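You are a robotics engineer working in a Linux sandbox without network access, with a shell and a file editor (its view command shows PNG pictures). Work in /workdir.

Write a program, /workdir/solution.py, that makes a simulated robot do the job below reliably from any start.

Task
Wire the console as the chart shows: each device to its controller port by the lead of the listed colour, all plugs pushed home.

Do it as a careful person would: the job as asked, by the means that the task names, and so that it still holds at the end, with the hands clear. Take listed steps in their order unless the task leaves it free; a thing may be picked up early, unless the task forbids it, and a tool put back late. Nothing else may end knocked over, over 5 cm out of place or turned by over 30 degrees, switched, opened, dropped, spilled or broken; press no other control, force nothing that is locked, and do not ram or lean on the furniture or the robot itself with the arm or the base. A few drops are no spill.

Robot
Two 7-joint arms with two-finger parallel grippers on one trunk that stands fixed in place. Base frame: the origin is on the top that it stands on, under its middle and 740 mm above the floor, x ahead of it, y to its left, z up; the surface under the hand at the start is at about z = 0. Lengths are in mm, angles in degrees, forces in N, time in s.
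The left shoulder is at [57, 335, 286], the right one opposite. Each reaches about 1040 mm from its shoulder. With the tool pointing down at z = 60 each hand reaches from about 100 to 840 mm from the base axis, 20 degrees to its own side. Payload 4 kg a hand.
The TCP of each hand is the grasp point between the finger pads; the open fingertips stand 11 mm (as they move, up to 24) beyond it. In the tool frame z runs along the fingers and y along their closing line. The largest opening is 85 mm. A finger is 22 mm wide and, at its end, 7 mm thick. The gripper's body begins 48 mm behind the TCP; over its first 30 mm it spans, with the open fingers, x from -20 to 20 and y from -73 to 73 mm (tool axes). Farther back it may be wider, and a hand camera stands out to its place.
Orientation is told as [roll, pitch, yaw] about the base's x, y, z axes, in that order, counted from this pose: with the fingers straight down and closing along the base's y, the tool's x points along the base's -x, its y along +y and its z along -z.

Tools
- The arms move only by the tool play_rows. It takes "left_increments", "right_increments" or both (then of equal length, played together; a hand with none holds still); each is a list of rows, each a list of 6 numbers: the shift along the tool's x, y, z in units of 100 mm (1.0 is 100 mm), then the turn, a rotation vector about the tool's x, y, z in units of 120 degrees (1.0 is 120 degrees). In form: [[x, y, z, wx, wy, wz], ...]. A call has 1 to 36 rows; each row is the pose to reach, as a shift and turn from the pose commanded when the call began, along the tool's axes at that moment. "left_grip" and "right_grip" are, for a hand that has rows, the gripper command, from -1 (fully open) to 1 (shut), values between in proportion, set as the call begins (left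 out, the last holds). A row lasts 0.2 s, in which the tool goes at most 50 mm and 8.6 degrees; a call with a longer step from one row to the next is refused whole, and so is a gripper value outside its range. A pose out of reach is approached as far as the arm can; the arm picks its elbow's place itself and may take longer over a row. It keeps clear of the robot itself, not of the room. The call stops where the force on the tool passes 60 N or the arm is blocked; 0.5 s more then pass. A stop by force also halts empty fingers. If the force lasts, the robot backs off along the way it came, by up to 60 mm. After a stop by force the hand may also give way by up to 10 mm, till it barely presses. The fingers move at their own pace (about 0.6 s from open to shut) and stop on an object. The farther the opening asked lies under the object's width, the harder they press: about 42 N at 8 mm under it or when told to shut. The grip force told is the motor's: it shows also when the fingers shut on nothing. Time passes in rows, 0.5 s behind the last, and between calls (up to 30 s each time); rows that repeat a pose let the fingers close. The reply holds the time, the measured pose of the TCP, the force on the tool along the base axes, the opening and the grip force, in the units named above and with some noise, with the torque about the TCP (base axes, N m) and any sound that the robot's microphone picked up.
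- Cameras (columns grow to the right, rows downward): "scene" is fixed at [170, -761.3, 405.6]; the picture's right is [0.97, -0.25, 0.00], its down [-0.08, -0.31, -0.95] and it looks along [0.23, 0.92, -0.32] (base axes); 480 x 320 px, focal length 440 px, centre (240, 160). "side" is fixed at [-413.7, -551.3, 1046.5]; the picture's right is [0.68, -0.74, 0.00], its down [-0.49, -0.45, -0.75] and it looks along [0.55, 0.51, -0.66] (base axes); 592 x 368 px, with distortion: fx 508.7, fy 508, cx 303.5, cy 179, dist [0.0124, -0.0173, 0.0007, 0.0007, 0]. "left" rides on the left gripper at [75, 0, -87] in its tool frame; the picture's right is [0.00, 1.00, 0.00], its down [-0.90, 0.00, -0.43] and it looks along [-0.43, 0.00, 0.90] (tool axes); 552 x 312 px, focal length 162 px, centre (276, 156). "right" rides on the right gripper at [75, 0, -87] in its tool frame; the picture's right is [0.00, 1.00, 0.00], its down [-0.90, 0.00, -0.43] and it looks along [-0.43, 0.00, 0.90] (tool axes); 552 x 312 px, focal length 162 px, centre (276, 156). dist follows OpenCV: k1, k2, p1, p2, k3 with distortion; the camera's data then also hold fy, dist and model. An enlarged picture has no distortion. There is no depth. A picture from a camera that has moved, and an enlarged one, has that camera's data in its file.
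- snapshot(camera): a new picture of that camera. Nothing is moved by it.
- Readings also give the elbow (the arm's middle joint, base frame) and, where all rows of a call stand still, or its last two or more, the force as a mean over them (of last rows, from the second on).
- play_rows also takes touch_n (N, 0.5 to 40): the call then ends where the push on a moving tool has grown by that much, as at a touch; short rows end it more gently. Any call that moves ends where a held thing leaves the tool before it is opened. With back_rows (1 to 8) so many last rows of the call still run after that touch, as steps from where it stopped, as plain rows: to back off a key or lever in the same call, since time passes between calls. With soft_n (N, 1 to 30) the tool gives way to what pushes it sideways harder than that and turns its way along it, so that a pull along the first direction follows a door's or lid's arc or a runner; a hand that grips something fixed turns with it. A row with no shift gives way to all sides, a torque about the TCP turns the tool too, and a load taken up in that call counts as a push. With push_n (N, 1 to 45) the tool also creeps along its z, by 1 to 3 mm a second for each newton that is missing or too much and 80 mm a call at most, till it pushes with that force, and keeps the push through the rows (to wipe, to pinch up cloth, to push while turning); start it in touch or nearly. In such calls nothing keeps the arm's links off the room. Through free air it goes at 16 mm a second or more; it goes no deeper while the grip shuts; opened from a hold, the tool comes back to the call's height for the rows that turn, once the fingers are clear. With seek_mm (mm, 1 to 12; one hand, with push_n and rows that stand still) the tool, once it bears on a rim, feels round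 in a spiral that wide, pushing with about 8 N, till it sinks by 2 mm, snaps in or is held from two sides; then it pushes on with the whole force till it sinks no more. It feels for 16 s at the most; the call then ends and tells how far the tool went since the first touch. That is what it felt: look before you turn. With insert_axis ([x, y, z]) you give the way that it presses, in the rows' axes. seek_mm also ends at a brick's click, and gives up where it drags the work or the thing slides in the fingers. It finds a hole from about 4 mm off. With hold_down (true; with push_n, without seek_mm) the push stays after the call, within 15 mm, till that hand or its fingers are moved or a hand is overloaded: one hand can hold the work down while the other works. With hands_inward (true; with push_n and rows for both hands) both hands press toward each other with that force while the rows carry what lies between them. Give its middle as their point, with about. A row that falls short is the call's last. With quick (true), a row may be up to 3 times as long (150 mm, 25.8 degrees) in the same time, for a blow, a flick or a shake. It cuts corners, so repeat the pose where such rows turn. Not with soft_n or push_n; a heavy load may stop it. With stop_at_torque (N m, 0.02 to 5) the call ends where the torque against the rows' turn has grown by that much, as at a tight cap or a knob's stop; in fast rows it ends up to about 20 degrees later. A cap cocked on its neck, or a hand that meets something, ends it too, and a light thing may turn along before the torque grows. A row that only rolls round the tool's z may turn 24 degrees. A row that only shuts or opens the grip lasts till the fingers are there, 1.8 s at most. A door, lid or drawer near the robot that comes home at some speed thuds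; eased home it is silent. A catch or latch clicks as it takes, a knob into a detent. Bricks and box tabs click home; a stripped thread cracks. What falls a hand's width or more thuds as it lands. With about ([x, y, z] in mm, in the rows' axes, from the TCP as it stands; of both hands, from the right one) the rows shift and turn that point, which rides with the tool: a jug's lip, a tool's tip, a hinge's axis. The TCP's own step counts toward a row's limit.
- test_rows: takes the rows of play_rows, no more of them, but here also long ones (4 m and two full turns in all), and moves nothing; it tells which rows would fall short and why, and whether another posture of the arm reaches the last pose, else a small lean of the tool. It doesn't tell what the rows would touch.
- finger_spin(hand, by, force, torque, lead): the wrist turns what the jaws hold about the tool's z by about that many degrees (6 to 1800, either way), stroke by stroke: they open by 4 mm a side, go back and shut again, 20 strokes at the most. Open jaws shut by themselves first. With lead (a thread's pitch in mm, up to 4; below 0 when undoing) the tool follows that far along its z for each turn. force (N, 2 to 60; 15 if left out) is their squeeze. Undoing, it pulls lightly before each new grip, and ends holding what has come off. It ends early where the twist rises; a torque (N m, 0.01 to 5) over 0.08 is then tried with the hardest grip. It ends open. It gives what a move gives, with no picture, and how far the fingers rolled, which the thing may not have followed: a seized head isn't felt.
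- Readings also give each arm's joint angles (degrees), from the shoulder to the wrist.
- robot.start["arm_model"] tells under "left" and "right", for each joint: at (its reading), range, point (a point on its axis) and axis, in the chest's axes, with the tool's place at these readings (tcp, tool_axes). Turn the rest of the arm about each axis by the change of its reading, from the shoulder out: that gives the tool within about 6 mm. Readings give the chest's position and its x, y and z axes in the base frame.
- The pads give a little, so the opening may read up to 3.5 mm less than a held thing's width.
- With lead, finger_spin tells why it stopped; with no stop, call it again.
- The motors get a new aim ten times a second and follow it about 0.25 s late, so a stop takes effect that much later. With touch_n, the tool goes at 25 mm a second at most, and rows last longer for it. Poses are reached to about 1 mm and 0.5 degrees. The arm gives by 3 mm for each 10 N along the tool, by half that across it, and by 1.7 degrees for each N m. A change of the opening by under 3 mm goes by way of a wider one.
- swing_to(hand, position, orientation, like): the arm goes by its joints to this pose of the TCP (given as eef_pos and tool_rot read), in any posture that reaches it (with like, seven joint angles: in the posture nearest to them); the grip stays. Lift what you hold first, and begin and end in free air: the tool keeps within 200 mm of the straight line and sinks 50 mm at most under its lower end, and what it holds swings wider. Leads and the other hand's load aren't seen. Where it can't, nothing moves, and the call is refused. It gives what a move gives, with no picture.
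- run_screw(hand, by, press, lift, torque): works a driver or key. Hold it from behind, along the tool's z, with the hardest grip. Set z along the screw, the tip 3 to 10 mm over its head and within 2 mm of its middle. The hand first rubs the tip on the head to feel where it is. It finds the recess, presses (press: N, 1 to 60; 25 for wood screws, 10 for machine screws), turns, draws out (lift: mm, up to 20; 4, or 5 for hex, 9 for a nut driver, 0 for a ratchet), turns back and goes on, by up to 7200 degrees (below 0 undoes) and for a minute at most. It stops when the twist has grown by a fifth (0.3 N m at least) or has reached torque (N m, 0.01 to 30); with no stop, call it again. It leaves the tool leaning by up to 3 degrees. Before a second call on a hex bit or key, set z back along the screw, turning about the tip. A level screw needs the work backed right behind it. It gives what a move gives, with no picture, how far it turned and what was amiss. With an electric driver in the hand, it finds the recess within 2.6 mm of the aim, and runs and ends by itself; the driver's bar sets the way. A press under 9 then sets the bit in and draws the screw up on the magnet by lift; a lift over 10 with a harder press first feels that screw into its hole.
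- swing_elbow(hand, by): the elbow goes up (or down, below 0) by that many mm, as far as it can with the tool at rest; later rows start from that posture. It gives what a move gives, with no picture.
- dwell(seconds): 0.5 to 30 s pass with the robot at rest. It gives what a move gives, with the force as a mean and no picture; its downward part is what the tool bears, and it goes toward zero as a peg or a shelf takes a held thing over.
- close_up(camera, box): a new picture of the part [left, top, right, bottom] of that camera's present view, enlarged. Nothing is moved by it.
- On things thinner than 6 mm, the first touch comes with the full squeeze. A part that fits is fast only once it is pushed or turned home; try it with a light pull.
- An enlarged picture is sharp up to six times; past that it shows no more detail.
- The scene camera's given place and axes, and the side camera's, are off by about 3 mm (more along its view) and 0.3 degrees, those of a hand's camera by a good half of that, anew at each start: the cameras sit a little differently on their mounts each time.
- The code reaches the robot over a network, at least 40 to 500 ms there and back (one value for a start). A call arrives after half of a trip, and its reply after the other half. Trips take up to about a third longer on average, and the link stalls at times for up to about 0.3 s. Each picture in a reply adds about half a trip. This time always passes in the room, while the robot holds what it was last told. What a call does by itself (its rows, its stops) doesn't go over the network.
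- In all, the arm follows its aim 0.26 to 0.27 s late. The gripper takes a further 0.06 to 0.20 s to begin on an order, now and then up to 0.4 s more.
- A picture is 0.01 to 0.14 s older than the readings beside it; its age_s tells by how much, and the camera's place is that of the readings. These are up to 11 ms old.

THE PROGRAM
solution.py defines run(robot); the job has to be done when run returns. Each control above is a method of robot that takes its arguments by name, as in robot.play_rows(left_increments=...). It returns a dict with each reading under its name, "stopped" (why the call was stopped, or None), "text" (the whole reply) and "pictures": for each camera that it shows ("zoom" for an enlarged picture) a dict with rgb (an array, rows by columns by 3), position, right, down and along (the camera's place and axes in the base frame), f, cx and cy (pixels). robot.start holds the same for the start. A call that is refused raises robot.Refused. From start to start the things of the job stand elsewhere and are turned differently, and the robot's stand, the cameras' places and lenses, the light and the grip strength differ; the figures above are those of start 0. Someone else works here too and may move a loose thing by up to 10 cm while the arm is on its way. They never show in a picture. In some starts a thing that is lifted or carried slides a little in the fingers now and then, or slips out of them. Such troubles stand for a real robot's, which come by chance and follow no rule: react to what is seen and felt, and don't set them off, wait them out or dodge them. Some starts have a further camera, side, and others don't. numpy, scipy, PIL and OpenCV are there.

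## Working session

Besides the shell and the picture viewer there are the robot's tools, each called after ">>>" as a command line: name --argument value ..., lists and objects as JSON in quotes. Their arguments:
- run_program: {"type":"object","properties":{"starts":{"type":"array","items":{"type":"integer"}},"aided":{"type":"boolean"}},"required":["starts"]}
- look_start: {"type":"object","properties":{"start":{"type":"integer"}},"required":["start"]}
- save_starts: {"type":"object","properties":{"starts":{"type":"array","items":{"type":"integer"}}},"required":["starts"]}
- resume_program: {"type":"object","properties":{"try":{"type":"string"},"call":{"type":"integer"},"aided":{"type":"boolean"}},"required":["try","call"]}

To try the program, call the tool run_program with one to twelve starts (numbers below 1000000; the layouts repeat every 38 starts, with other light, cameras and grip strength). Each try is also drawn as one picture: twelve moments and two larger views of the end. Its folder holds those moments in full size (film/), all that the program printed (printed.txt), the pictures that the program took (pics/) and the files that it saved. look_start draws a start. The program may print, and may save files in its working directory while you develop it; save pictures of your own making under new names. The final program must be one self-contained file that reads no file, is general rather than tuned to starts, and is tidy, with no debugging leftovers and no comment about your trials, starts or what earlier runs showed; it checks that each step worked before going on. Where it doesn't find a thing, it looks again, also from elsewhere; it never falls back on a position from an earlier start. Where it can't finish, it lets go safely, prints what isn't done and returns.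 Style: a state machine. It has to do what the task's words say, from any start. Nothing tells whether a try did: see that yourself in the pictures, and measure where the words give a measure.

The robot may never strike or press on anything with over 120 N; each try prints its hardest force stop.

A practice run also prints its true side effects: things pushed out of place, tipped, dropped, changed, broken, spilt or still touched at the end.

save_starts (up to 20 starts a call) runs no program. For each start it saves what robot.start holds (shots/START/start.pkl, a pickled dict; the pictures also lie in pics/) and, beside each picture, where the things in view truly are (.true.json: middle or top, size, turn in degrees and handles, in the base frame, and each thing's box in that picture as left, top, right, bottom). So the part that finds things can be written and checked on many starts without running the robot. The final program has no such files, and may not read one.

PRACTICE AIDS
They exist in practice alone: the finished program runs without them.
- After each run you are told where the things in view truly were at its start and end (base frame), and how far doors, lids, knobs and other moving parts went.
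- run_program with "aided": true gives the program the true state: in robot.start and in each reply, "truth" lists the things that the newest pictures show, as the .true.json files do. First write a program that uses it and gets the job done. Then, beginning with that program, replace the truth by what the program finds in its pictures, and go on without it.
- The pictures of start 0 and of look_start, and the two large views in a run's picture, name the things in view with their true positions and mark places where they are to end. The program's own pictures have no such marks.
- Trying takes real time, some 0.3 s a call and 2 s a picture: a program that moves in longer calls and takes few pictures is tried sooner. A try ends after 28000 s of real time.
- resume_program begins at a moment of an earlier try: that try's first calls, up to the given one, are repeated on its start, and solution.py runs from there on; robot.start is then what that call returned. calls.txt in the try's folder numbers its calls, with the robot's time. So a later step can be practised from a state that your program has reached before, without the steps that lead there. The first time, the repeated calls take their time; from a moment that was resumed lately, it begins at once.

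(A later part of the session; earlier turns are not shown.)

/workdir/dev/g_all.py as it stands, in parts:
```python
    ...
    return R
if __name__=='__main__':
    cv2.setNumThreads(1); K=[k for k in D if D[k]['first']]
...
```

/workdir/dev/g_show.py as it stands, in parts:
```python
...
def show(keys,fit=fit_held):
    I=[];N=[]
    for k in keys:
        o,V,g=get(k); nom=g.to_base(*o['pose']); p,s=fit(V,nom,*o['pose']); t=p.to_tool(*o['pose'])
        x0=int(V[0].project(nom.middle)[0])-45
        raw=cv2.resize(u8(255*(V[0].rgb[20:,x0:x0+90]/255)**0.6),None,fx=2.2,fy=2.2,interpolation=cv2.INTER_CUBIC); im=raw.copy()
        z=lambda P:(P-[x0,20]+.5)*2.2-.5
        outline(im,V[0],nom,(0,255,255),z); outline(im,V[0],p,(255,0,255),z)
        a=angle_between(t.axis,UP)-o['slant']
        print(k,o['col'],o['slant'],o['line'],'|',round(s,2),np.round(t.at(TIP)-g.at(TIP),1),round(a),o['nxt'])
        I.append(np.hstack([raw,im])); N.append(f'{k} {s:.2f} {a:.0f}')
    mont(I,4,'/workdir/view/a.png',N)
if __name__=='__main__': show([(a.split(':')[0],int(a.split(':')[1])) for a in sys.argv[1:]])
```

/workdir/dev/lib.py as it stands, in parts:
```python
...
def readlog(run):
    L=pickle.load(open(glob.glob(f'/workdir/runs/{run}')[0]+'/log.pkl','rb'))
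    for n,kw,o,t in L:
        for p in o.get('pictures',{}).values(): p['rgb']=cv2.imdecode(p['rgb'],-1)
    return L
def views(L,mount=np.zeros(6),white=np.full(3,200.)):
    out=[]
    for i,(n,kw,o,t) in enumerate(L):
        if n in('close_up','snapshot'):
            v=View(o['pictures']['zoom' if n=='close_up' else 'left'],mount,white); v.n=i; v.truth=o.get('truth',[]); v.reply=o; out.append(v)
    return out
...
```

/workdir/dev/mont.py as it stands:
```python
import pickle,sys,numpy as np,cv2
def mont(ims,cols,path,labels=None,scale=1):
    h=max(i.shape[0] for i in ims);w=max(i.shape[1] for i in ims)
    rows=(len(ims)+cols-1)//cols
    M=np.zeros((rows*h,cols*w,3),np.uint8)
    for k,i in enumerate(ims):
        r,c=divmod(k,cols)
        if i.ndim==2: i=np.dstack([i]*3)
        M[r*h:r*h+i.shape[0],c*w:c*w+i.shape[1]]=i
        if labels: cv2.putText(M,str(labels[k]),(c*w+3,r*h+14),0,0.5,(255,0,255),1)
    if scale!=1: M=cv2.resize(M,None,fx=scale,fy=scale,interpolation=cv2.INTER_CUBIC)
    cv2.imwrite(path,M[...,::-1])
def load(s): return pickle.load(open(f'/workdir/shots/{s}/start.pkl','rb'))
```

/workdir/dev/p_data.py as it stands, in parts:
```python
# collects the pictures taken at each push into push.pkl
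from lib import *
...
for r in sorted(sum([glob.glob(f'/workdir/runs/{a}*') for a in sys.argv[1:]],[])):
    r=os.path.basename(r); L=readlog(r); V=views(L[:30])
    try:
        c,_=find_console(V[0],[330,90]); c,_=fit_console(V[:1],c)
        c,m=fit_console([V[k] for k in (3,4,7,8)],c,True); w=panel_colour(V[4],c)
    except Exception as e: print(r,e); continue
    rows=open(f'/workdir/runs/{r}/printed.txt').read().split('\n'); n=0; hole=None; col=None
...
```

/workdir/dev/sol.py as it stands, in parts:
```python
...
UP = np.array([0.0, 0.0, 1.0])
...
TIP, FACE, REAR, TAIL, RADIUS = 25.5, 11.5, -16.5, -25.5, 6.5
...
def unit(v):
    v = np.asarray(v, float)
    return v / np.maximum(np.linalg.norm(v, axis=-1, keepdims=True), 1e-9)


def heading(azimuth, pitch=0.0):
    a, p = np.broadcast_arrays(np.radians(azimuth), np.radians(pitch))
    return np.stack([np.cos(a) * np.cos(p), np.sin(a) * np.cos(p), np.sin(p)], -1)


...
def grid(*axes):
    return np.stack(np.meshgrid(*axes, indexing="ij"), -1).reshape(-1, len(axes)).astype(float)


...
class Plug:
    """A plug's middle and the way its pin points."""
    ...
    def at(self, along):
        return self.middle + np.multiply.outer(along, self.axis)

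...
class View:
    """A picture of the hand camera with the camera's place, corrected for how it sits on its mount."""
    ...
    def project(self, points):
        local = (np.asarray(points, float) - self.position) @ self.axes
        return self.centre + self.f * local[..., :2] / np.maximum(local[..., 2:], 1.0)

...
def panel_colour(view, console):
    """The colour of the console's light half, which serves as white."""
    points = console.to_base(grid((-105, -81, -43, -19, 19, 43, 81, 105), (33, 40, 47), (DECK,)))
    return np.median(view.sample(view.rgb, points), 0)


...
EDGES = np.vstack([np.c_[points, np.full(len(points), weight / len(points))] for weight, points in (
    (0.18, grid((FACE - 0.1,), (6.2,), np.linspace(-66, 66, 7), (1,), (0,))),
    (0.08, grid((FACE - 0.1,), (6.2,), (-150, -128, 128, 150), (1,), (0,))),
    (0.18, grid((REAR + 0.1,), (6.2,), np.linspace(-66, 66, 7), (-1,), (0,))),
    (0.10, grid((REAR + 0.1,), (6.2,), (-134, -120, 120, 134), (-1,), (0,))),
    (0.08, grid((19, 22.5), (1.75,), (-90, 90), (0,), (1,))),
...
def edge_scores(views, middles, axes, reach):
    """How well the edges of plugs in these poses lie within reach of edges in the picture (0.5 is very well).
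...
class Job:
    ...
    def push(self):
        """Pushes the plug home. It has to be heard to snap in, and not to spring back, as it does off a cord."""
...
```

```bash
cd /workdir/dev; ls /workdir/runs | tail -40; python3 - <<'E'
from lib import *
for r in ('018_start*','019_start20','021_start41'):
    L=readlog(r); print(r,[(i,n) for i,(n,kw,o,t) in enumerate(L[:32])])
E
```

```text
017_start8
017_start9
018_start1
018_start10
018_start11
018_start13
018_start14
018_start15
018_start16
018_start7
019_start16
019_start17
019_start18
019_start19
019_start20
019_start21
019_start23
019_start24
020_start25
020_start26
020_start27
020_start38
020_start40
020_start42
020_start50
020_start58
021_start41
021_start43
021_start44
021_start46
021_start47
021_start51
021_start53
021_start60
022_start39
022_start45
022_start48
022_start55
022_start62
022_start79
018_start* [(0, 'start'), (1, 'play_rows'), (2, 'swing_to'), (3, 'play_rows'), (4, 'swing_to'), (5, 'close_up'), (6, 'swing_to'), (7, 'close_up'), (8, 'close_up'), (9, 'swing_to'), (10, 'close_up'), (11, 'swing_to'), (12, 'close_up'), (13, 'close_up'), (14, 'close_up'), (15, 'swing_to'), (16, 'close_up'), (17, 'swing_to'), (18, 'close_up'), (19, 'swing_to'), (20, 'close_up'), (21, 'close_up'), (22, 'swing_to'), (23, 'close_up'), (24, 'snapshot'), (25, 'swing_to'), (26, 'close_up'), (27, 'play_rows'), (28, 'play_rows'), (29, 'play_rows'), (30, 'play_rows'), (31, 'swing_to')]
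019_start20 [(0, 'start'), (1, 'play_rows'), (2, 'swing_to'), (3, 'play_rows'), (4, 'swing_to'), (5, 'close_up'), (6, 'swing_to'), (7, 'close_up'), (8, 'close_up'), (9, 'snapshot'), (10, 'swing_to'), (11, 'swing_to'), (12, 'swing_to'), (13, 'close_up'), (14, 'swing_to'), (15, 'swing_to'), (16, 'close_up'), (17, 'close_up'), (18, 'close_up'), (19, 'swing_to'), (20, 'close_up'), (21, 'swing_to'), (22, 'swing_to'), (23, 'close_up'), (24, 'swing_to'), (25, 'close_up'), (26, 'close_up'), (27, 'swing_to'), (28, 'close_up'), (29, 'snapshot'), (30, 'swing_to'), (31, 'swing_to')]
021_start41 [(0, 'start'), (1, 'play_rows'), (2, 'swing_to'), (3, 'play_rows'), (4, 'swing_to'), (5, 'close_up'), (6, 'swing_to'), (7, 'close_up'), (8, 'close_up'), (9, 'snapshot'), (10, 'swing_to'), (11, 'close_up'), (12, 'swing_to'), (13, 'close_up'), (14, 'close_up'), (15, 'close_up'), (16, 'swing_to'), (17, 'close_up'), (18, 'swing_to'), (19, 'close_up'), (20, 'swing_to'), (21, 'close_up'), (22, 'close_up'), (23, 'swing_to'), (24, 'close_up'), (25, 'snapshot'), (26, 'swing_to'), (27, 'close_up'), (28, 'play_rows'), (29, 'play_rows'), (30, 'play_rows'), (31, 'play_rows')]
```

```bash
cd /workdir/dev; python3 - <<'E'
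s=open('p_data.py').read()
s=s.replace("L=readlog(r); V=views(L[:30])","L=readlog(r); V=views(L[:40]); e=int(L[9][0]=='snapshot' or any(x[0]=='snapshot' for x in L[:14]))")
s=s.replace("[V[k] for k in (3,4,7,8)]","[V[k+e] for k in (3,4,7,8)]").replace("panel_colour(V[4],c)","panel_colour(V[4+e],c)").replace("except Exception as e: print(r,e)","except Exception as x: print(r,x)")
open('p_data.py','w').write(s)
E
time python3 p_data.py 019 020 021 022 2>&1 | tail
```

```text
406
real	2m6.603s
user	2m3.697s
sys	0m2.409s
```

```bash
cd /workdir/dev; cat > p_eval.py <<'E'
from lib import *
D=pickle.load(open('push.pkl','rb'))
def view(d):
    return View({**d['pic'],'rgb':cv2.imdecode(d['pic']['rgb'],-1)},d['mount'],d['white'])
def height(v,hole,col):
    sight=unit((hole-v.position)*[1,1,0]); side=np.cross(UP,sight)
    t=grid(np.arange(-1.5,1.6,0.5),np.arange(-2,10,0.25))
    mid=hole+FACE*UP+t[:,:1]*side+t[:,1:]*UP; ax=np.tile(-UP,(len(t),1))
    s=edge_scores([v],mid,ax,0.4)
    k=s.argmax(); return t[k],s[k],Plug(mid[k],-UP)
if __name__=='__main__':
    R=[]
    for k,d in D.items():
        v=view(d); t,s,p=height(v,d['hole'],d['col'])
        R.append((t[1],k,t[0],s,d['col'],d['name'],d['ring'],d['line']))
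    h=np.array([r[0] for r in R]); print(np.unique(h,return_counts=True))
    for r in sorted(R,key=lambda r:-r[0])[:40]: print(r[0],r[1],r[2],round(r[3],2),*r[4:])
E
python3 p_eval.py
```

```text
(array([-2.  , -1.75, -1.5 , -1.25, -1.  , -0.75, -0.5 , -0.25,  0.  ,  0.25,  0.5 ,  0.75,  1.  ,  1.25,  1.5 ,  1.75,  2.  ,  2.25,  2.5 ,  2.75,  3.  ,  3.25,  3.5 ,  3.75,  4.  ,  4.25,  4.5 ,
        4.75,  5.25,  5.5 ,  6.25,  6.5 ,  6.75,  7.25,  7.5 ,  7.75,  8.  ,  8.25,  8.5 ,  8.75,  9.  ,  9.25,  9.5 ,  9.75]), array([ 4,  4,  7, 10, 16, 18, 34, 86, 86, 45, 22,  5,  5,  4,  2,  3,  5,  5,  3,  2,  3,  3,  1,  1,  1,  2,  1,  1,  2,  2,  1,  1,  1,  1,  1,  1,  1,  2,  2,  3,  1,  1,  2,  5]))
9.75 ('019_19', 223) 1.0 0.38 yellow GUARD SWITCH True depth 14.4 tips 5.4 spring 0.1 True
9.75 ('020_27', 350) 0.0 0.35 green START BUTTON True depth 14.9 tips 2.6 spring 0.0 True
9.75 ('020_42', 222) 0.5 0.37 yellow GUARD SWITCH True depth 17.2 tips 0.7 spring 0.0 True
9.75 ('021_60', 300) 0.0 0.3 blue CUBE SENSOR False depth 15.2 tips 4.9 spring 0.0 True
9.75 ('022_45', 116) 0.5 0.35 red BUZZER True depth 16.7 tips 1.4 spring -0.2 True
9.5 ('020_26', 219) 1.0 0.37 yellow GUARD SWITCH True depth 14.5 tips 5.1 spring 0.1 True
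9.5 ('020_26', 358) 0.5 0.34 green START BUTTON True depth 16.3 tips 5.6 spring -0.0 True
9.25 ('019_16', 109) -0.5 0.38 white OUT 3 True depth 14.6 tips 3.5 spring 0.1 True
9.0 ('018_11', 275) 0.5 0.16 blue CUBE SENSOR False depth 15.0 tips 1.6 spring -0.1 True
8.75 ('018_10', 352) 1.0 0.27 green IN 3 False depth 16.5 tips 4.1 spring -0.0 True
8.75 ('020_42', 473) 1.5 0.3 green IN 2 False depth 17.7 tips 0.8 spring -0.1 True
8.75 ('021_41', 122) 0.0 0.32 red BUZZER False depth 18.6 tips 0.7 spring 0.1 True
8.5 ('019_17', 272) -1.5 0.32 blue CUBE SENSOR True depth 14.8 tips 5.8 spring 0.0 True
8.5 ('019_23', 424) 0.5 0.37 green START BUTTON True depth 19.1 tips 0.7 spring -0.0 True
8.25 ('019_17', 437) 0.0 0.35 green IN 2 False depth 14.0 tips 5.1 spring -0.0 True
8.25 ('020_58', 356) -1.0 0.36 blue CUBE SENSOR True depth 13.4 tips 4.8 spring -0.0 True
8.0 ('018_13', 368) -0.5 0.28 blue CUBE SENSOR False depth 18.0 tips 0.7 spring 0.3 False
7.75 ('020_26', 127) -0.5 0.37 red BUZZER False depth 15.0 tips 3.5 spring -0.0 True
7.5 ('021_51', 80) -0.5 0.17 white OUT 2 False depth 20.1 tips 0.6 spring -0.0 True
7.25 ('020_42', 358) 0.5 0.26 blue CUBE SENSOR False depth 18.0 tips 0.9 spring 0.0 True
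6.75 ('021_53', 323) -0.5 0.41 blue IN 1 True depth 16.7 tips 4.1 spring -0.3 True
6.5 ('019_18', 129) -1.0 0.35 red BUZZER False depth 18.3 tips 0.9 spring 0.1 True
6.25 ('021_51', 217) -0.5 0.33 yellow GUARD SWITCH True depth 22.4 tips 0.7 spring -0.0 True
5.5 ('018_14', 344) -1.0 0.23 red BUZZER False depth 16.9 tips 2.7 spring -0.1 True
5.5 ('019_17', 395) 1.0 0.34 green START BUTTON True depth 12.9 tips 2.4 spring 0.2 True
5.25 ('019_23', 291) -1.5 0.41 blue CUBE SENSOR True depth 19.8 tips 0.5 spring -0.1 True
5.25 ('022_45', 359) 1.0 0.41 blue CUBE SENSOR True depth 17.9 tips 3.8 spring -0.0 True
4.75 ('019_20', 106) -0.5 0.33 white OUT 3 True depth 14.5 tips 3.9 spring 0.1 False
4.5 ('021_44', 379) 1.0 0.32 blue CUBE SENSOR True depth 18.4 tips 1.3 spring -0.3 True
4.25 ('018_10', 79) 1.0 0.28 white OUT 2 False depth 17.6 tips 1.8 spring 0.0 True
4.25 ('020_42', 306) 0.5 0.4 blue CUBE SENSOR True depth 19.6 tips 2.9 spring 1.2 False
4.0 ('020_42', 300) 0.5 0.4 blue CUBE SENSOR True depth 16.1 tips 3.5 spring 1.4 False
3.75 ('020_42', 429) 0.0 0.34 green START BUTTON True depth 19.8 tips 0.7 spring 0.0 True
3.5 ('022_79', 489) -1.5 0.34 yellow GUARD SWITCH True depth 13.6 tips 8.2 spring -0.1 True
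3.25 ('019_18', 474) 1.5 0.26 green IN 3 False depth 18.8 tips 2.3 spring 0.1 False
3.25 ('021_47', 48) 0.5 0.34 white READY LAMP True depth 18.0 tips 3.4 spring 0.1 True
3.25 ('021_51', 430) 0.0 0.3 green START BUTTON False depth 12.8 tips 2.2 spring 0.8 False
3.0 ('019_18', 480) 1.0 0.27 green IN 3 False depth 17.9 tips 4.1 spring -0.0 True
3.0 ('020_26', 388) 0.0 0.37 green IN 2 True depth 14.8 tips 6.0 spring -0.1 True
3.0 ('020_58', 164) 0.0 0.38 red BUZZER True depth 12.4 tips 5.6 spring 0.3 False
```

```bash
cd /workdir/dev; cat > p_show.py <<'E'
from p_eval import *
import p_eval
def show(keys,fn=height,cols=4,w=400):
    ims=[]
    for k in keys:
        d=D[k]; v=view(d); t,s,p=fn(v,d['hole'],d['col']); im=u8(v.rgb).copy()
        for pl,c in ((Plug(d['hole']+FACE*UP,-UP),(0,255,255)),(p,(255,0,255))):
            for a in (FACE,REAR):
                P=v.project(pl.at(a)+RADIUS*heading(np.arange(0,360,20)))
                for q in P: cv2.circle(im,tuple(np.int32(q*16)),12,c,-1,16,4)
        cx=int(np.clip(v.project(d['hole']+15*UP)[0],156,552-156)); im=im[:,cx-156:cx+156]
        im=cv2.resize(im,(w,w)); cv2.putText(im,f"{k[0]}:{k[1]} h={t[-1]:.1f} s={s:.2f}",(3,14),0,0.5,(255,255,255),1,16); cv2.putText(im,d['line'][:44],(3,w-6),0,0.45,(255,255,255),1,16)
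        ims.append(im)
    while len(ims)%cols: ims.append(np.zeros_like(ims[0]))
    cv2.imwrite('/workdir/view/a.png',np.vstack([np.hstack(ims[i:i+cols]) for i in range(0,len(ims),cols)])[...,::-1])
if __name__=='__main__':
    show([(a.split(':')[0],int(a.split(':')[1])) for a in sys.argv[1:]])
E
python3 - <<'E'
import pickle
D=pickle.load(open('/workdir/dev/push.pkl','rb'))
for k,d in D.items():
    if k[0] in('022_79',) or k in (('019_20',206),('021_41',402),('020_58',164),('020_25',53)): print(k,d['col'],d['name'],d['line'])
E
python3 p_show.py 019_19:223 020_27:350 020_42:222 022_45:116 019_20:206 021_41:402 022_79:146 022_79:166 020_58:164 020_25:53 019_16:109 021_53:323
```

```text
('019_20', 206) red BUZZER depth 16.5 tips 0.6 spring 0.5 True
('020_25', 53) white READY LAMP depth 12.2 tips 7.2 spring 0.4 False
('020_58', 164) red BUZZER depth 12.4 tips 5.6 spring 0.3 False
('021_41', 402) green IN 2 depth 16.0 tips 1.8 spring 0.2 True
('022_79', 53) white OUT 3 depth 14.4 tips 4.1 spring 0.1 True
('022_79', 83) white READY LAMP depth 14.3 tips 2.5 spring 0.1 True
('022_79', 118) red BUZZER depth 14.1 tips 5.2 spring -0.1 True
('022_79', 146) red OUT 1 depth 12.8 tips 7.2 spring 0.3 False
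('022_79', 166) red OUT 1 depth 12.5 tips 6.7 spring 0.2 True
('022_79', 302) blue CUBE SENSOR depth 13.5 tips 4.0 spring 0.1 True
('022_79', 331) blue IN 1 depth 14.0 tips 3.7 spring 0.1 True
('022_79', 425) green START BUTTON depth 15.2 tips 3.6 spring -0.0 True
('022_79', 454) green IN 2 depth 14.5 tips 6.5 spring -0.0 True
('022_79', 489) yellow GUARD SWITCH depth 13.6 tips 8.2 spring -0.1 True
('022_79', 533) yellow IN 4 depth 14.6 tips 6.4 spring -0.0 True
```

View /workdir/view/a.png

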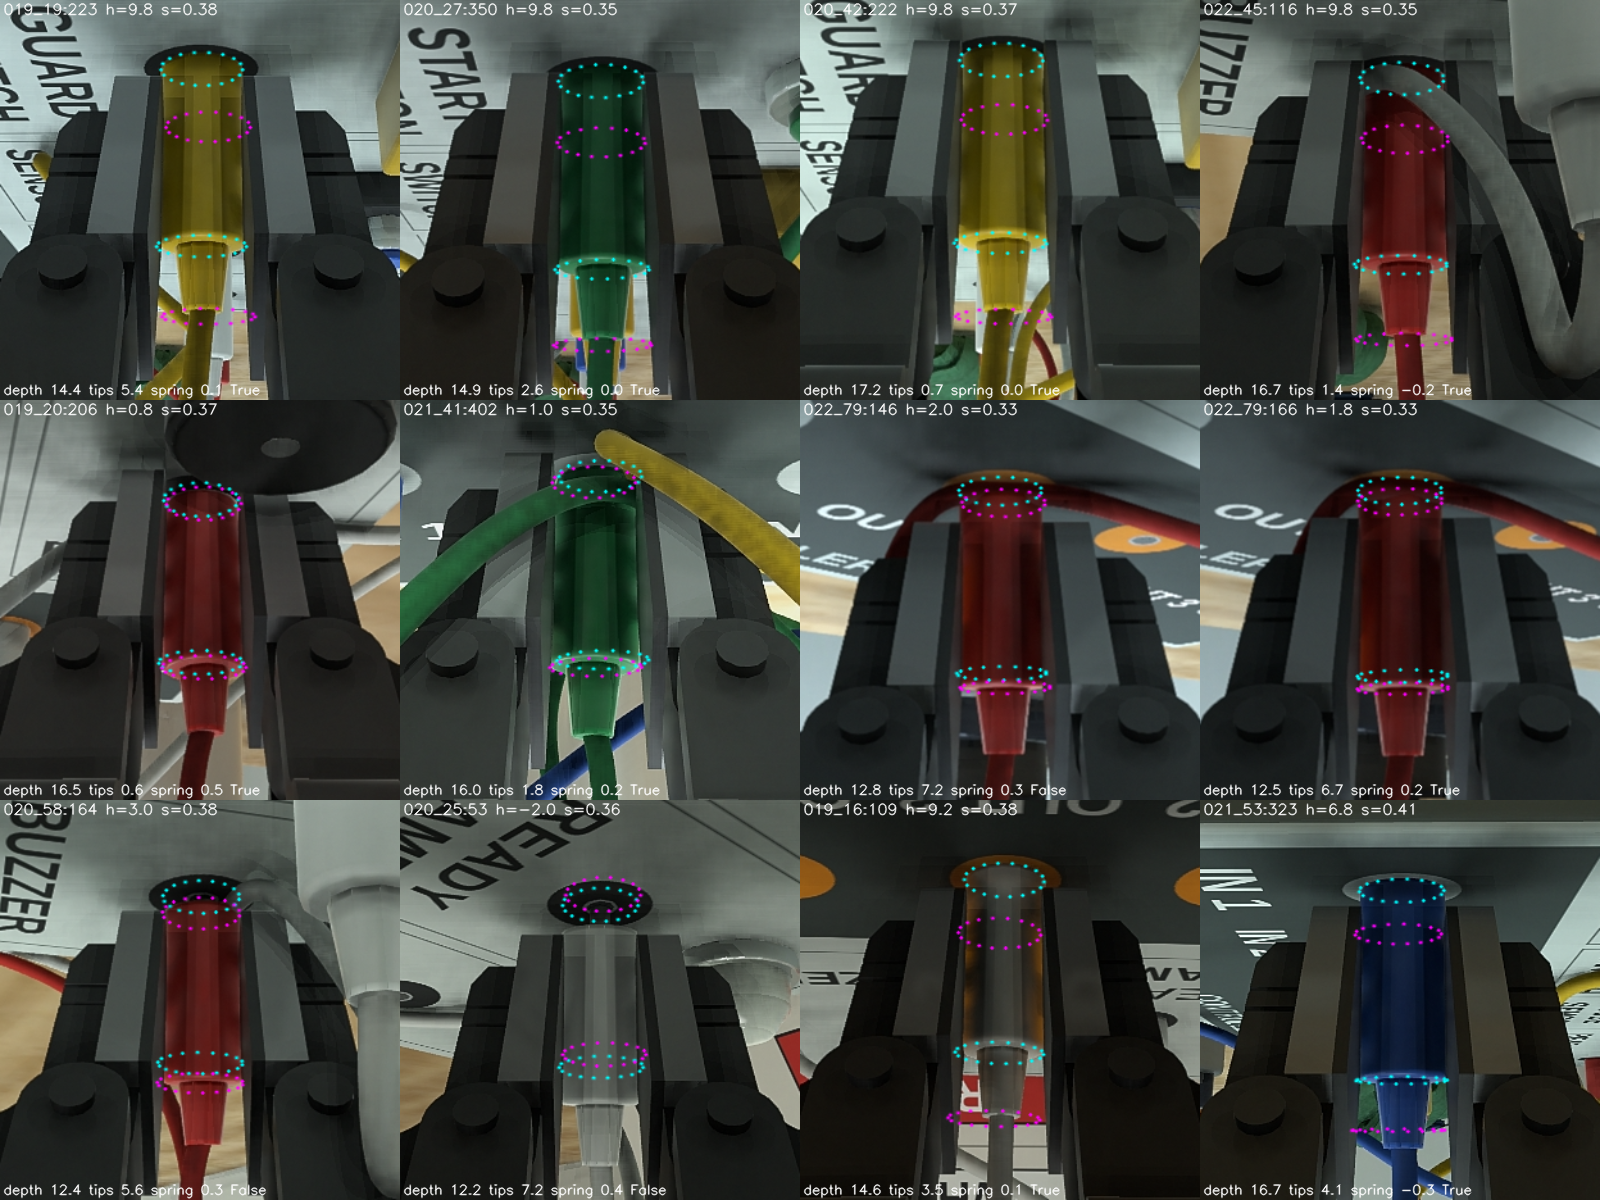

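```bash
cd /workdir/dev; cat > p_eval.py <<'E'
from lib import *
import sol
D=pickle.load(open('push.pkl','rb'))
def view(d):
    return View({**d['pic'],'rgb':cv2.imdecode(d['pic']['rgb'],-1)},d['mount'],d['white'])
E0=sol.EDGES.copy()
def mk(*L): return np.vstack([np.c_[p,np.full(len(p),w/len(p))] for w,p in L])
SETS={'top':E0[E0[:,0]<0]*[1,1,1,1,1,2.2],
 'own':mk((0.35,grid((REAR+0.1,),(6.2,),np.linspace(-66,66,7),(-1,),(0,))),(0.25,grid((REAR+0.1,),(6.2,),(-134,-120,120,134),(-1,),(0,))),
          (0.15,grid((-19,-23),(3.4,),(-90,90),(0,),(1,))),(0.25,grid((TAIL,),(2.6,),(-60,0,60),(-1,),(0,))))}
import os
SET=os.environ.get('SET','top'); TOP=float(os.environ.get('TOP',7))
def height(v,hole,col):
    sol.EDGES=SETS[SET]
    sight=unit((hole-v.position)*[1,1,0]); side=np.cross(UP,sight)
    t=grid(np.arange(-1.5,1.6,0.5),np.arange(-2,TOP,0.25))
    mid=hole+FACE*UP+t[:,:1]*side+t[:,1:]*UP; ax=np.tile(-UP,(len(t),1))
    s=edge_scores([v],mid,ax,0.4)
    k=s.argmax(); return t[k],s[k],Plug(mid[k],-UP)
if __name__=='__main__':
    R=[]
    for k,d in D.items():
        v=view(d); t,s,p=height(v,d['hole'],d['col'])
        R.append((t[1],k,t[0],s,d['col'],d['name'],d['ring'],d['line']))
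    ok=[r for r in R if r[7].endswith('True')]
    h=np.array([r[0] for r in ok]); print(dict(zip(*[x.tolist() for x in np.unique(h,return_counts=True)])))
    for r in sorted(ok,key=lambda r:-r[0])[:int(sys.argv[1])]: print(r[0],'%s:%d'%r[1],r[2],round(r[3],2),*r[4:])
E
SET=top python3 p_eval.py 32; SET=own python3 p_eval.py 0
```

```text
{-2.0: 1, -1.5: 1, -1.25: 3, -1.0: 10, -0.75: 40, -0.5: 74, -0.25: 85, 0.0: 57, 0.25: 56, 0.5: 34, 0.75: 12, 1.25: 4, 1.5: 1, 1.75: 2, 2.0: 1, 2.25: 2, 2.75: 1, 3.0: 1, 3.5: 1, 4.0: 1, 5.75: 1, 6.5: 1}
6.5 018_11:275 0.0 0.27 blue CUBE SENSOR False depth 15.0 tips 1.6 spring -0.1 True
5.75 018_14:344 -0.5 0.25 red BUZZER False depth 16.9 tips 2.7 spring -0.1 True
4.0 021_46:272 -0.5 0.35 yellow IN 3 False depth 17.6 tips 0.6 spring -0.0 True
3.5 021_51:80 -1.0 0.33 white OUT 2 False depth 20.1 tips 0.6 spring -0.0 True
3.0 021_60:300 0.5 0.27 blue CUBE SENSOR False depth 15.2 tips 4.9 spring 0.0 True
2.75 019_18:480 1.0 0.39 green IN 3 False depth 17.9 tips 4.1 spring -0.0 True
2.25 018_1:83 -0.5 0.47 white OUT 3 True depth 15.6 tips 2.9 spring -0.1 True
2.25 019_20:54 0.0 0.48 white READY LAMP True depth 17.0 tips 0.6 spring 0.3 True
2.0 020_50:127 -1.5 0.35 white OUT 2 False depth 16.6 tips 3.8 spring -0.2 True
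1.75 020_42:358 1.0 0.36 blue CUBE SENSOR False depth 18.0 tips 0.9 spring 0.0 True
1.75 022_79:166 -0.5 0.5 red OUT 1 True depth 12.5 tips 6.7 spring 0.2 True
1.5 019_20:206 1.0 0.45 red BUZZER True depth 16.5 tips 0.6 spring 0.5 True
1.25 018_10:79 0.5 0.38 white OUT 2 False depth 17.6 tips 1.8 spring 0.0 True
1.25 018_11:128 1.5 0.44 red BUZZER False depth 15.8 tips 3.7 spring -0.0 True
1.25 021_41:402 -1.5 0.47 green IN 2 True depth 16.0 tips 1.8 spring 0.2 True
1.25 022_39:655 0.5 0.57 yellow GUARD SWITCH True depth 17.9 tips 1.0 spring 1.6 True
0.75 018_1:116 1.5 0.38 red BUZZER True depth 17.2 tips 3.8 spring -0.1 True
0.75 018_1:273 0.0 0.46 blue CUBE SENSOR True depth 18.0 tips 4.1 spring -0.2 True
0.75 018_10:116 0.5 0.47 red BUZZER True depth 15.7 tips 4.3 spring 0.1 True
0.75 018_10:235 1.5 0.45 yellow IN 4 True depth 15.0 tips 3.4 spring 0.0 True
0.75 018_10:273 0.0 0.46 blue CUBE SENSOR True depth 18.1 tips 2.6 spring -0.1 True
0.75 018_11:199 1.0 0.44 yellow IN 4 True depth 17.4 tips 0.7 spring 0.1 True
0.75 019_18:269 -0.5 0.46 yellow IN 4 True depth 15.3 tips 3.7 spring 0.0 True
0.75 019_19:83 -0.5 0.5 white READY LAMP True depth 14.2 tips 3.4 spring -0.0 True
0.75 019_24:115 0.0 0.45 red BUZZER True depth 17.8 tips 0.7 spring -0.1 True
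0.75 021_51:116 -0.5 0.45 red BUZZER True depth 15.9 tips 2.5 spring -0.1 True
0.75 022_48:85 0.0 0.49 white READY LAMP True depth 16.8 tips 1.9 spring 0.0 True
0.75 022_55:238 0.0 0.42 white READY LAMP True depth 18.7 tips 0.8 spring 0.0 True
0.5 018_10:50 0.5 0.45 white READY LAMP True depth 18.0 tips 1.4 spring -0.1 True
0.5 018_10:396 0.0 0.49 green START BUTTON True depth 16.2 tips 3.3 spring 0.1 True
0.5 018_11:88 0.0 0.5 white READY LAMP True depth 17.3 tips 1.8 spring -0.1 True
0.5 018_14:52 0.0 0.45 white READY LAMP True depth 16.4 tips 1.5 spring -0.1 True
{-2.0: 1, -1.5: 1, -1.25: 3, -1.0: 13, -0.75: 33, -0.5: 70, -0.25: 79, 0.0: 73, 0.25: 56, 0.5: 33, 0.75: 10, 1.0: 2, 1.25: 4, 1.5: 1, 1.75: 2, 2.0: 1, 2.25: 1, 2.75: 2, 3.75: 1, 4.0: 1, 5.0: 1, 6.5: 1}
```

```bash
cd /workdir/dev; python3 p_show.py 018_11:275 018_14:344 021_46:272 021_51:80 021_60:300 019_18:480 018_1:83 019_20:54 020_50:127 020_42:358 018_11:128 022_39:655
```

```text
(no output)
```

View /workdir/view/a.png

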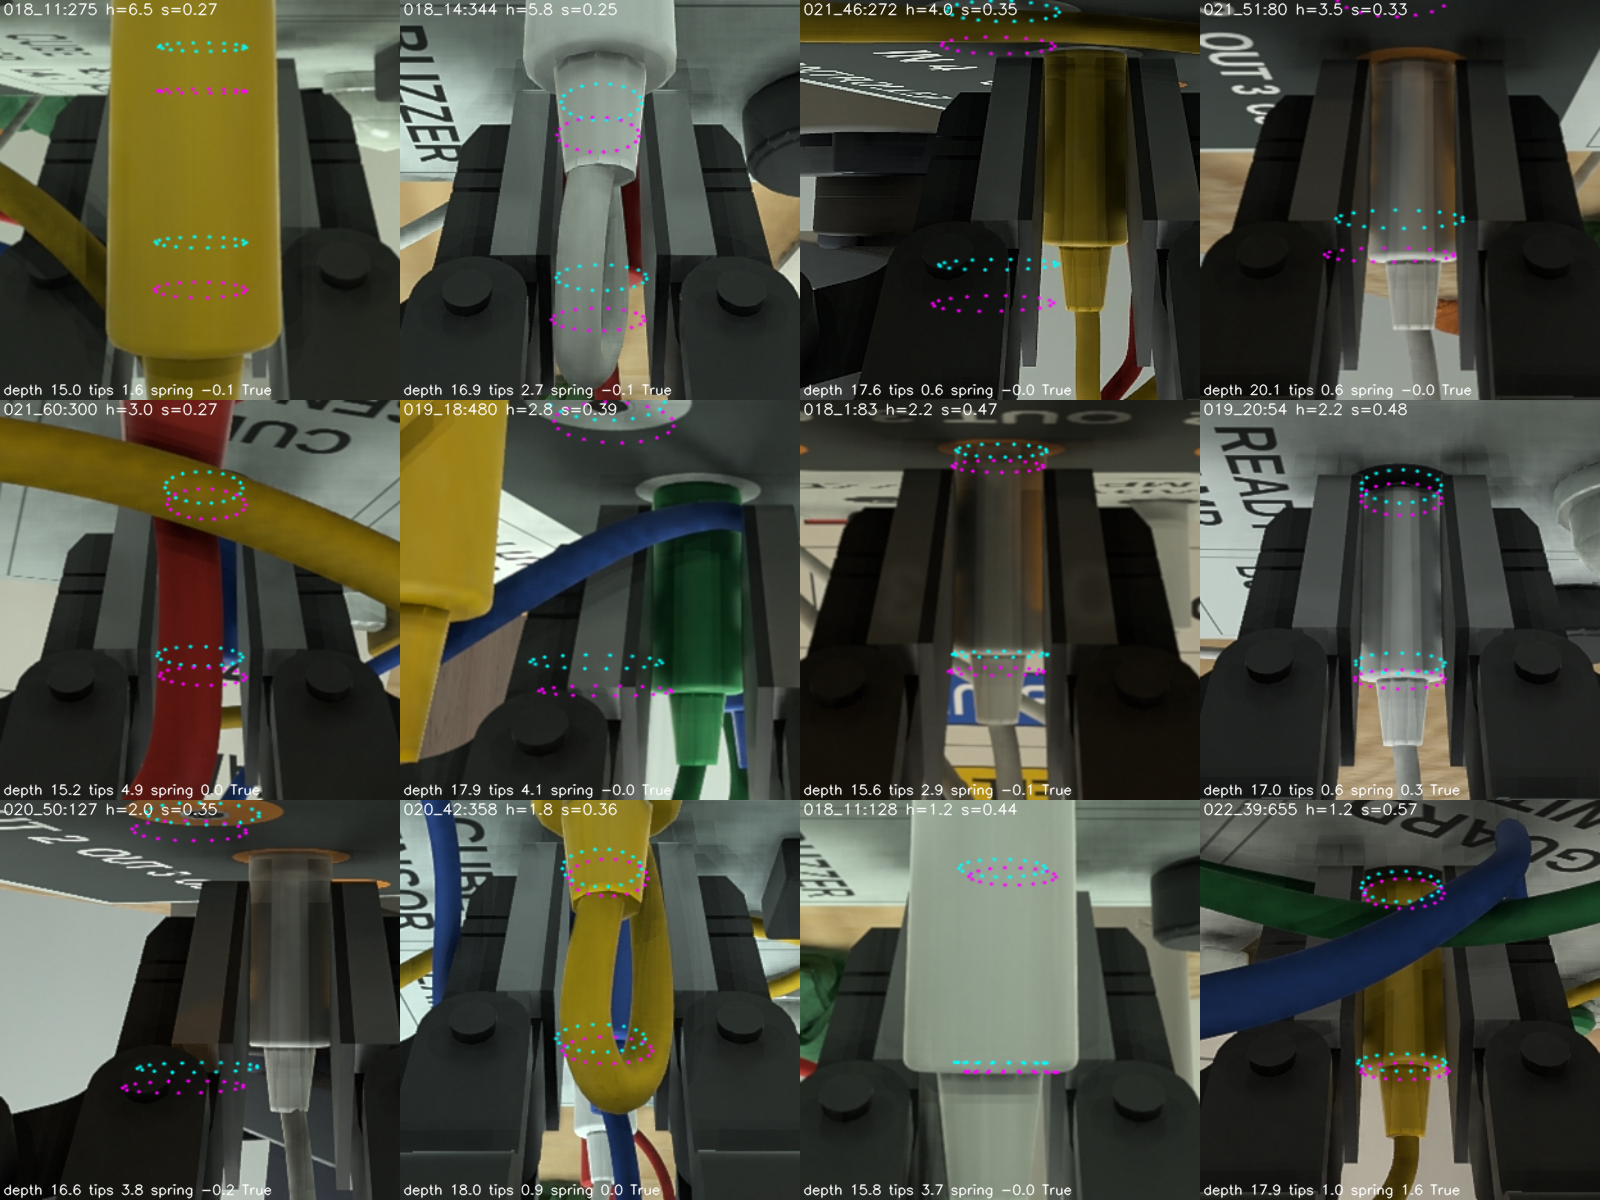

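```bash
cd /workdir; ls runs/019_start20 | head; grep -n "heights\|depth" runs/019_start20/printed.txt | head -20; grep -n "heights\|depth" runs/018_start1/printed.txt | head -20; cd dev; python3 p_show.py 018_1:83 019_20:54 019_20:206 021_41:402
```

```text
calls.txt
film
film.pkl
film.png
log.pkl
pics
printed.txt
solution.py
71:   depth 17.0 tips 0.6 spring 0.3 True  
142:   depth 14.5 tips 3.9 spring 0.1 False  
150:   depth 16.1 tips 6.2 spring -0.1 True  
274:   depth 16.5 tips 0.6 spring 0.5 True  
327:   depth 15.7 tips 6.1 spring 0.1 True  
398:   depth 15.9 tips 0.6 spring 0.0 True  
445:   depth 14.3 tips 5.6 spring 0.1 True  
489:   depth 14.8 tips 0.7 spring -0.0 True  
536:   depth 20.3 tips 0.8 spring 0.0 True  
586:   depth 17.9 tips 0.9 spring 0.0 True  
631:   depth 21.2 tips 0.7 spring 0.1 True  
644:   heights [np.float64(2.0), np.float64(3.0), np.float64(4.0), np.float64(0.0), np.float64(0.0), np.float64(-2.0), np.float64(0.0), np.float64(-1.0), np.float64(-2.0), np.float64(0.0)]
666:   heights [np.float64(2.0), np.float64(3.0), np.float64(3.0), np.float64(0.0), np.float64(0.0), np.float64(-2.0), np.float64(0.0), np.float64(-1.0), np.float64(-1.0), np.float64(0.0)]
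61:   depth 18.3 tips 2.3 spring 0.0 True  
112:   depth 15.6 tips 2.9 spring -0.1 True  
158:   depth 17.2 tips 3.8 spring -0.1 True  
213:   depth 14.7 tips 5.4 spring -0.0 True  
287:   depth 16.2 tips 4.0 spring 0.0 True  
334:   depth 16.5 tips 2.3 spring 0.1 True  
382:   depth 18.0 tips 4.1 spring -0.2 True  
426:   depth 15.8 tips 3.0 spring 0.0 True  
558:   depth 15.7 tips 5.4 spring -0.1 True  
602:   depth 17.7 tips 0.8 spring 0.0 True  
618:   heights [np.float64(1.0), np.float64(2.0), np.float64(-1.0), np.float64(0.0), np.float64(-1.0), np.float64(-2.0), np.float64(-1.0), np.float64(0.0), np.float64(-1.0), np.float64(-1.0)]
```

```bash
cd /workdir/dev; python3 - <<'E'
from p_eval import *
ims=[]
for k in (('018_1',83),('019_20',54),('019_20',206),('021_41',402)):
    v=view(D[k]); im=u8(255*(v.rgb/255)**0.7); ims.append(cv2.resize(im[:,126:426],None,fx=1.5,fy=1.5,interpolation=cv2.INTER_CUBIC))
cv2.imwrite('/workdir/view/a.png',np.hstack(ims)[...,::-1])
E
```

```text
(no output)
```

View /workdir/view/a.png

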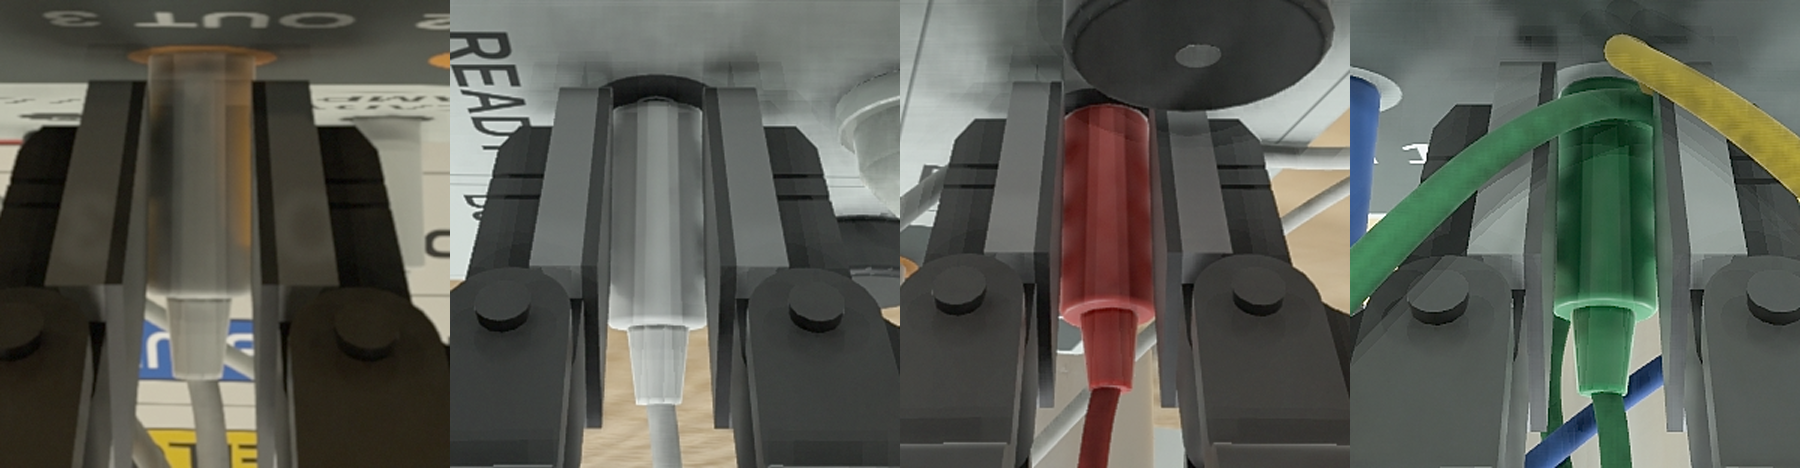

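```bash
cd /workdir/dev; cat > p_eval2.py <<'E'
from p_eval import *
for SETN in ('top','own'):
  for reach in (0.4,0.3):
    sol.EDGES=SETS[SETN]; R=[]
    for k,d in D.items():
        v=view(d); hole=d['hole']
        sight=unit((hole-v.position)*[1,1,0]); side=np.cross(UP,sight)
        t=grid(np.arange(-1.5,1.6,0.5),np.arange(-2,7,0.25))
        mid=hole+FACE*UP+t[:,:1]*side+t[:,1:]*UP; ax=np.tile(-UP,(len(t),1))
        s=edge_scores([v],mid,ax,reach); j=s.argmax()
        R.append((s[j]-s[t[:,1]<0.8].max(),t[j,1],s[j],k,d['col'],d['ring'],d['line']))
    print(SETN,reach)
    for r in sorted([r for r in R if r[0]>0 and (r[5] or r[2]>0.38)],key=lambda r:-r[0]): print('  %.3f %.2f %.2f'%r[:3],'%s:%d'%r[3],*r[4:])
E
python3 p_eval2.py
```

```text
top 0.4
  0.288 1.25 0.44 018_11:128 red False depth 15.8 tips 3.7 spring -0.0 True
  0.221 2.25 0.48 019_20:54 white True depth 17.0 tips 0.6 spring 0.3 True
  0.218 1.75 0.50 022_79:166 red True depth 12.5 tips 6.7 spring 0.2 True
  0.209 3.00 0.50 020_58:164 red True depth 12.4 tips 5.6 spring 0.3 False
  0.208 4.00 0.48 020_42:300 blue True depth 16.1 tips 3.5 spring 1.4 False
  0.204 2.00 0.48 022_79:146 red True depth 12.8 tips 7.2 spring 0.3 False
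  0.201 1.25 0.57 022_39:655 yellow True depth 17.9 tips 1.0 spring 1.6 True
  0.194 4.50 0.47 020_42:306 blue True depth 19.6 tips 2.9 spring 1.2 False
  0.165 1.75 0.47 021_51:404 green False depth 20.6 tips 3.3 spring 0.6 False
  0.155 5.75 0.40 020_25:53 white True depth 12.2 tips 7.2 spring 0.4 False
  0.155 4.75 0.45 019_20:106 white True depth 14.5 tips 3.9 spring 0.1 False
  0.155 2.25 0.45 021_51:398 green False depth 15.3 tips 2.7 spring 0.5 False
  0.153 4.00 0.50 019_23:121 red True depth 16.8 tips 2.5 spring -0.8 False
  0.152 1.25 0.66 018_7:284 blue True depth 16.0 tips 1.9 spring 0.7 False
  0.127 1.50 0.45 021_51:436 green False depth 21.4 tips 2.2 spring 0.9 False
  0.113 2.75 0.39 019_18:480 green False depth 17.9 tips 4.1 spring -0.0 True
  0.107 2.50 0.42 021_51:430 green False depth 12.8 tips 2.2 spring 0.8 False
  0.023 1.25 0.47 021_41:402 green True depth 16.0 tips 1.8 spring 0.2 True
  0.017 1.50 0.45 019_20:206 red True depth 16.5 tips 0.6 spring 0.5 True
  0.013 1.50 0.32 022_55:50 white True depth 20.0 tips 0.7 spring -0.2 False
  0.010 2.25 0.47 018_1:83 white True depth 15.6 tips 2.9 spring -0.1 True
top 0.3
  0.263 1.50 0.43 018_11:128 red False depth 15.8 tips 3.7 spring -0.0 True
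  0.227 2.25 0.45 019_20:54 white True depth 17.0 tips 0.6 spring 0.3 True
  0.217 3.00 0.48 020_58:164 red True depth 12.4 tips 5.6 spring 0.3 False
  0.209 2.00 0.47 022_79:146 red True depth 12.8 tips 7.2 spring 0.3 False
  0.176 4.50 0.43 020_42:300 blue True depth 16.1 tips 3.5 spring 1.4 False
  0.175 1.75 0.47 022_79:166 red True depth 12.5 tips 6.7 spring 0.2 True
  0.166 6.00 0.38 020_25:53 white True depth 12.2 tips 7.2 spring 0.4 False
  0.163 4.00 0.47 019_23:121 red True depth 16.8 tips 2.5 spring -0.8 False
  0.155 4.50 0.42 020_42:306 blue True depth 19.6 tips 2.9 spring 1.2 False
  0.144 1.00 0.56 018_7:284 blue True depth 16.0 tips 1.9 spring 0.7 False
  0.142 1.50 0.45 021_51:404 green False depth 20.6 tips 3.3 spring 0.6 False
  0.140 1.25 0.52 022_39:655 yellow True depth 17.9 tips 1.0 spring 1.6 True
  0.137 5.00 0.41 019_20:106 white True depth 14.5 tips 3.9 spring 0.1 False
  0.136 2.00 0.43 021_51:398 green False depth 15.3 tips 2.7 spring 0.5 False
  0.135 2.50 0.42 021_51:430 green False depth 12.8 tips 2.2 spring 0.8 False
  0.127 1.50 0.41 021_51:436 green False depth 21.4 tips 2.2 spring 0.9 False
  0.015 1.25 0.46 021_60:50 white True depth 13.2 tips 5.6 spring 0.1 True
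  0.013 1.75 0.43 019_20:206 red True depth 16.5 tips 0.6 spring 0.5 True
  0.010 1.00 0.42 018_10:308 blue True depth 13.0 tips 4.6 spring 0.1 True
  0.004 1.50 0.31 022_55:50 white True depth 20.0 tips 0.7 spring -0.2 False
  0.004 2.25 0.42 018_1:83 white True depth 15.6 tips 2.9 spring -0.1 True
  0.002 1.25 0.42 021_41:402 green True depth 16.0 tips 1.8 spring 0.2 True
own 0.4
  0.276 1.25 0.43 018_11:128 red False depth 15.8 tips 3.7 spring -0.0 True
  0.204 1.75 0.49 022_79:166 red True depth 12.5 tips 6.7 spring 0.2 True
  0.196 3.00 0.47 020_58:164 red True depth 12.4 tips 5.6 spring 0.3 False
  0.193 2.25 0.47 019_20:54 white True depth 17.0 tips 0.6 spring 0.3 True
  0.193 1.25 0.53 022_39:655 yellow True depth 17.9 tips 1.0 spring 1.6 True
  0.181 4.50 0.46 020_42:306 blue True depth 19.6 tips 2.9 spring 1.2 False
  0.179 1.75 0.47 021_51:404 green False depth 20.6 tips 3.3 spring 0.6 False
  0.177 4.50 0.46 020_42:300 blue True depth 16.1 tips 3.5 spring 1.4 False
  0.171 2.25 0.45 021_51:398 green False depth 15.3 tips 2.7 spring 0.5 False
  0.163 2.00 0.47 022_79:146 red True depth 12.8 tips 7.2 spring 0.3 False
  0.155 5.75 0.37 020_25:53 white True depth 12.2 tips 7.2 spring 0.4 False
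  0.154 1.25 0.63 018_7:284 blue True depth 16.0 tips 1.9 spring 0.7 False
  0.147 1.50 0.45 021_51:436 green False depth 21.4 tips 2.2 spring 0.9 False
  0.142 4.75 0.44 019_20:106 white True depth 14.5 tips 3.9 spring 0.1 False
  0.130 4.00 0.47 019_23:121 red True depth 16.8 tips 2.5 spring -0.8 False
  0.129 2.75 0.41 019_18:480 green False depth 17.9 tips 4.1 spring -0.0 True
  0.120 2.50 0.43 021_51:430 green False depth 12.8 tips 2.2 spring 0.8 False
  0.067 1.25 0.47 021_41:402 green True depth 16.0 tips 1.8 spring 0.2 True
  0.046 1.00 0.41 018_10:79 white False depth 17.6 tips 1.8 spring 0.0 True
  0.037 1.50 0.44 019_20:206 red True depth 16.5 tips 0.6 spring 0.5 True
  0.029 3.75 0.45 018_10:308 blue True depth 13.0 tips 4.6 spring 0.1 True
  0.013 5.00 0.38 019_20:392 blue True depth 20.3 tips 0.8 spring 0.0 True
  0.012 1.50 0.33 022_55:50 white True depth 20.0 tips 0.7 spring -0.2 False
  0.000 1.25 0.46 021_60:50 white True depth 13.2 tips 5.6 spring 0.1 True
own 0.3
  0.251 1.50 0.43 018_11:128 red False depth 15.8 tips 3.7 spring -0.0 True
  0.201 3.00 0.46 020_58:164 red True depth 12.4 tips 5.6 spring 0.3 False
  0.196 1.50 0.47 021_51:404 green False depth 20.6 tips 3.3 spring 0.6 False
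  0.188 1.75 0.47 022_79:166 red True depth 12.5 tips 6.7 spring 0.2 True
  0.179 2.25 0.43 019_20:54 white True depth 17.0 tips 0.6 spring 0.3 True
  0.179 2.00 0.44 022_79:146 red True depth 12.8 tips 7.2 spring 0.3 False
  0.171 4.50 0.44 020_42:300 blue True depth 16.1 tips 3.5 spring 1.4 False
  0.157 2.50 0.44 021_51:430 green False depth 12.8 tips 2.2 spring 0.8 False
  0.156 4.50 0.41 020_42:306 blue True depth 19.6 tips 2.9 spring 1.2 False
  0.145 6.00 0.34 020_25:53 white True depth 12.2 tips 7.2 spring 0.4 False
  0.137 1.25 0.49 022_39:655 yellow True depth 17.9 tips 1.0 spring 1.6 True
  0.132 2.50 0.41 021_51:398 green False depth 15.3 tips 2.7 spring 0.5 False
  0.130 4.00 0.45 019_23:121 red True depth 16.8 tips 2.5 spring -0.8 False
  0.130 1.25 0.54 018_7:284 blue True depth 16.0 tips 1.9 spring 0.7 False
  0.115 1.50 0.40 021_51:436 green False depth 21.4 tips 2.2 spring 0.9 False
  0.112 5.00 0.39 019_20:106 white True depth 14.5 tips 3.9 spring 0.1 False
  0.096 1.25 0.44 021_41:402 green True depth 16.0 tips 1.8 spring 0.2 True
  0.029 1.50 0.32 022_55:50 white True depth 20.0 tips 0.7 spring -0.2 False
  0.026 1.25 0.44 021_60:50 white True depth 13.2 tips 5.6 spring 0.1 True
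  0.021 5.00 0.35 019_20:392 blue True depth 20.3 tips 0.8 spring 0.0 True
  0.017 1.75 0.40 019_20:206 red True depth 16.5 tips 0.6 spring 0.5 True
  0.011 1.25 0.35 022_55:238 white True depth 18.7 tips 0.8 spring 0.0 True
  0.007 3.75 0.39 018_10:308 blue True depth 13.0 tips 4.6 spring 0.1 True
  0.005 2.25 0.40 022_79:118 red True depth 14.1 tips 5.2 spring -0.1 True
  0.001 1.00 0.41 018_10:198 yellow True depth 17.6 tips 2.3 spring -0.1 True
```

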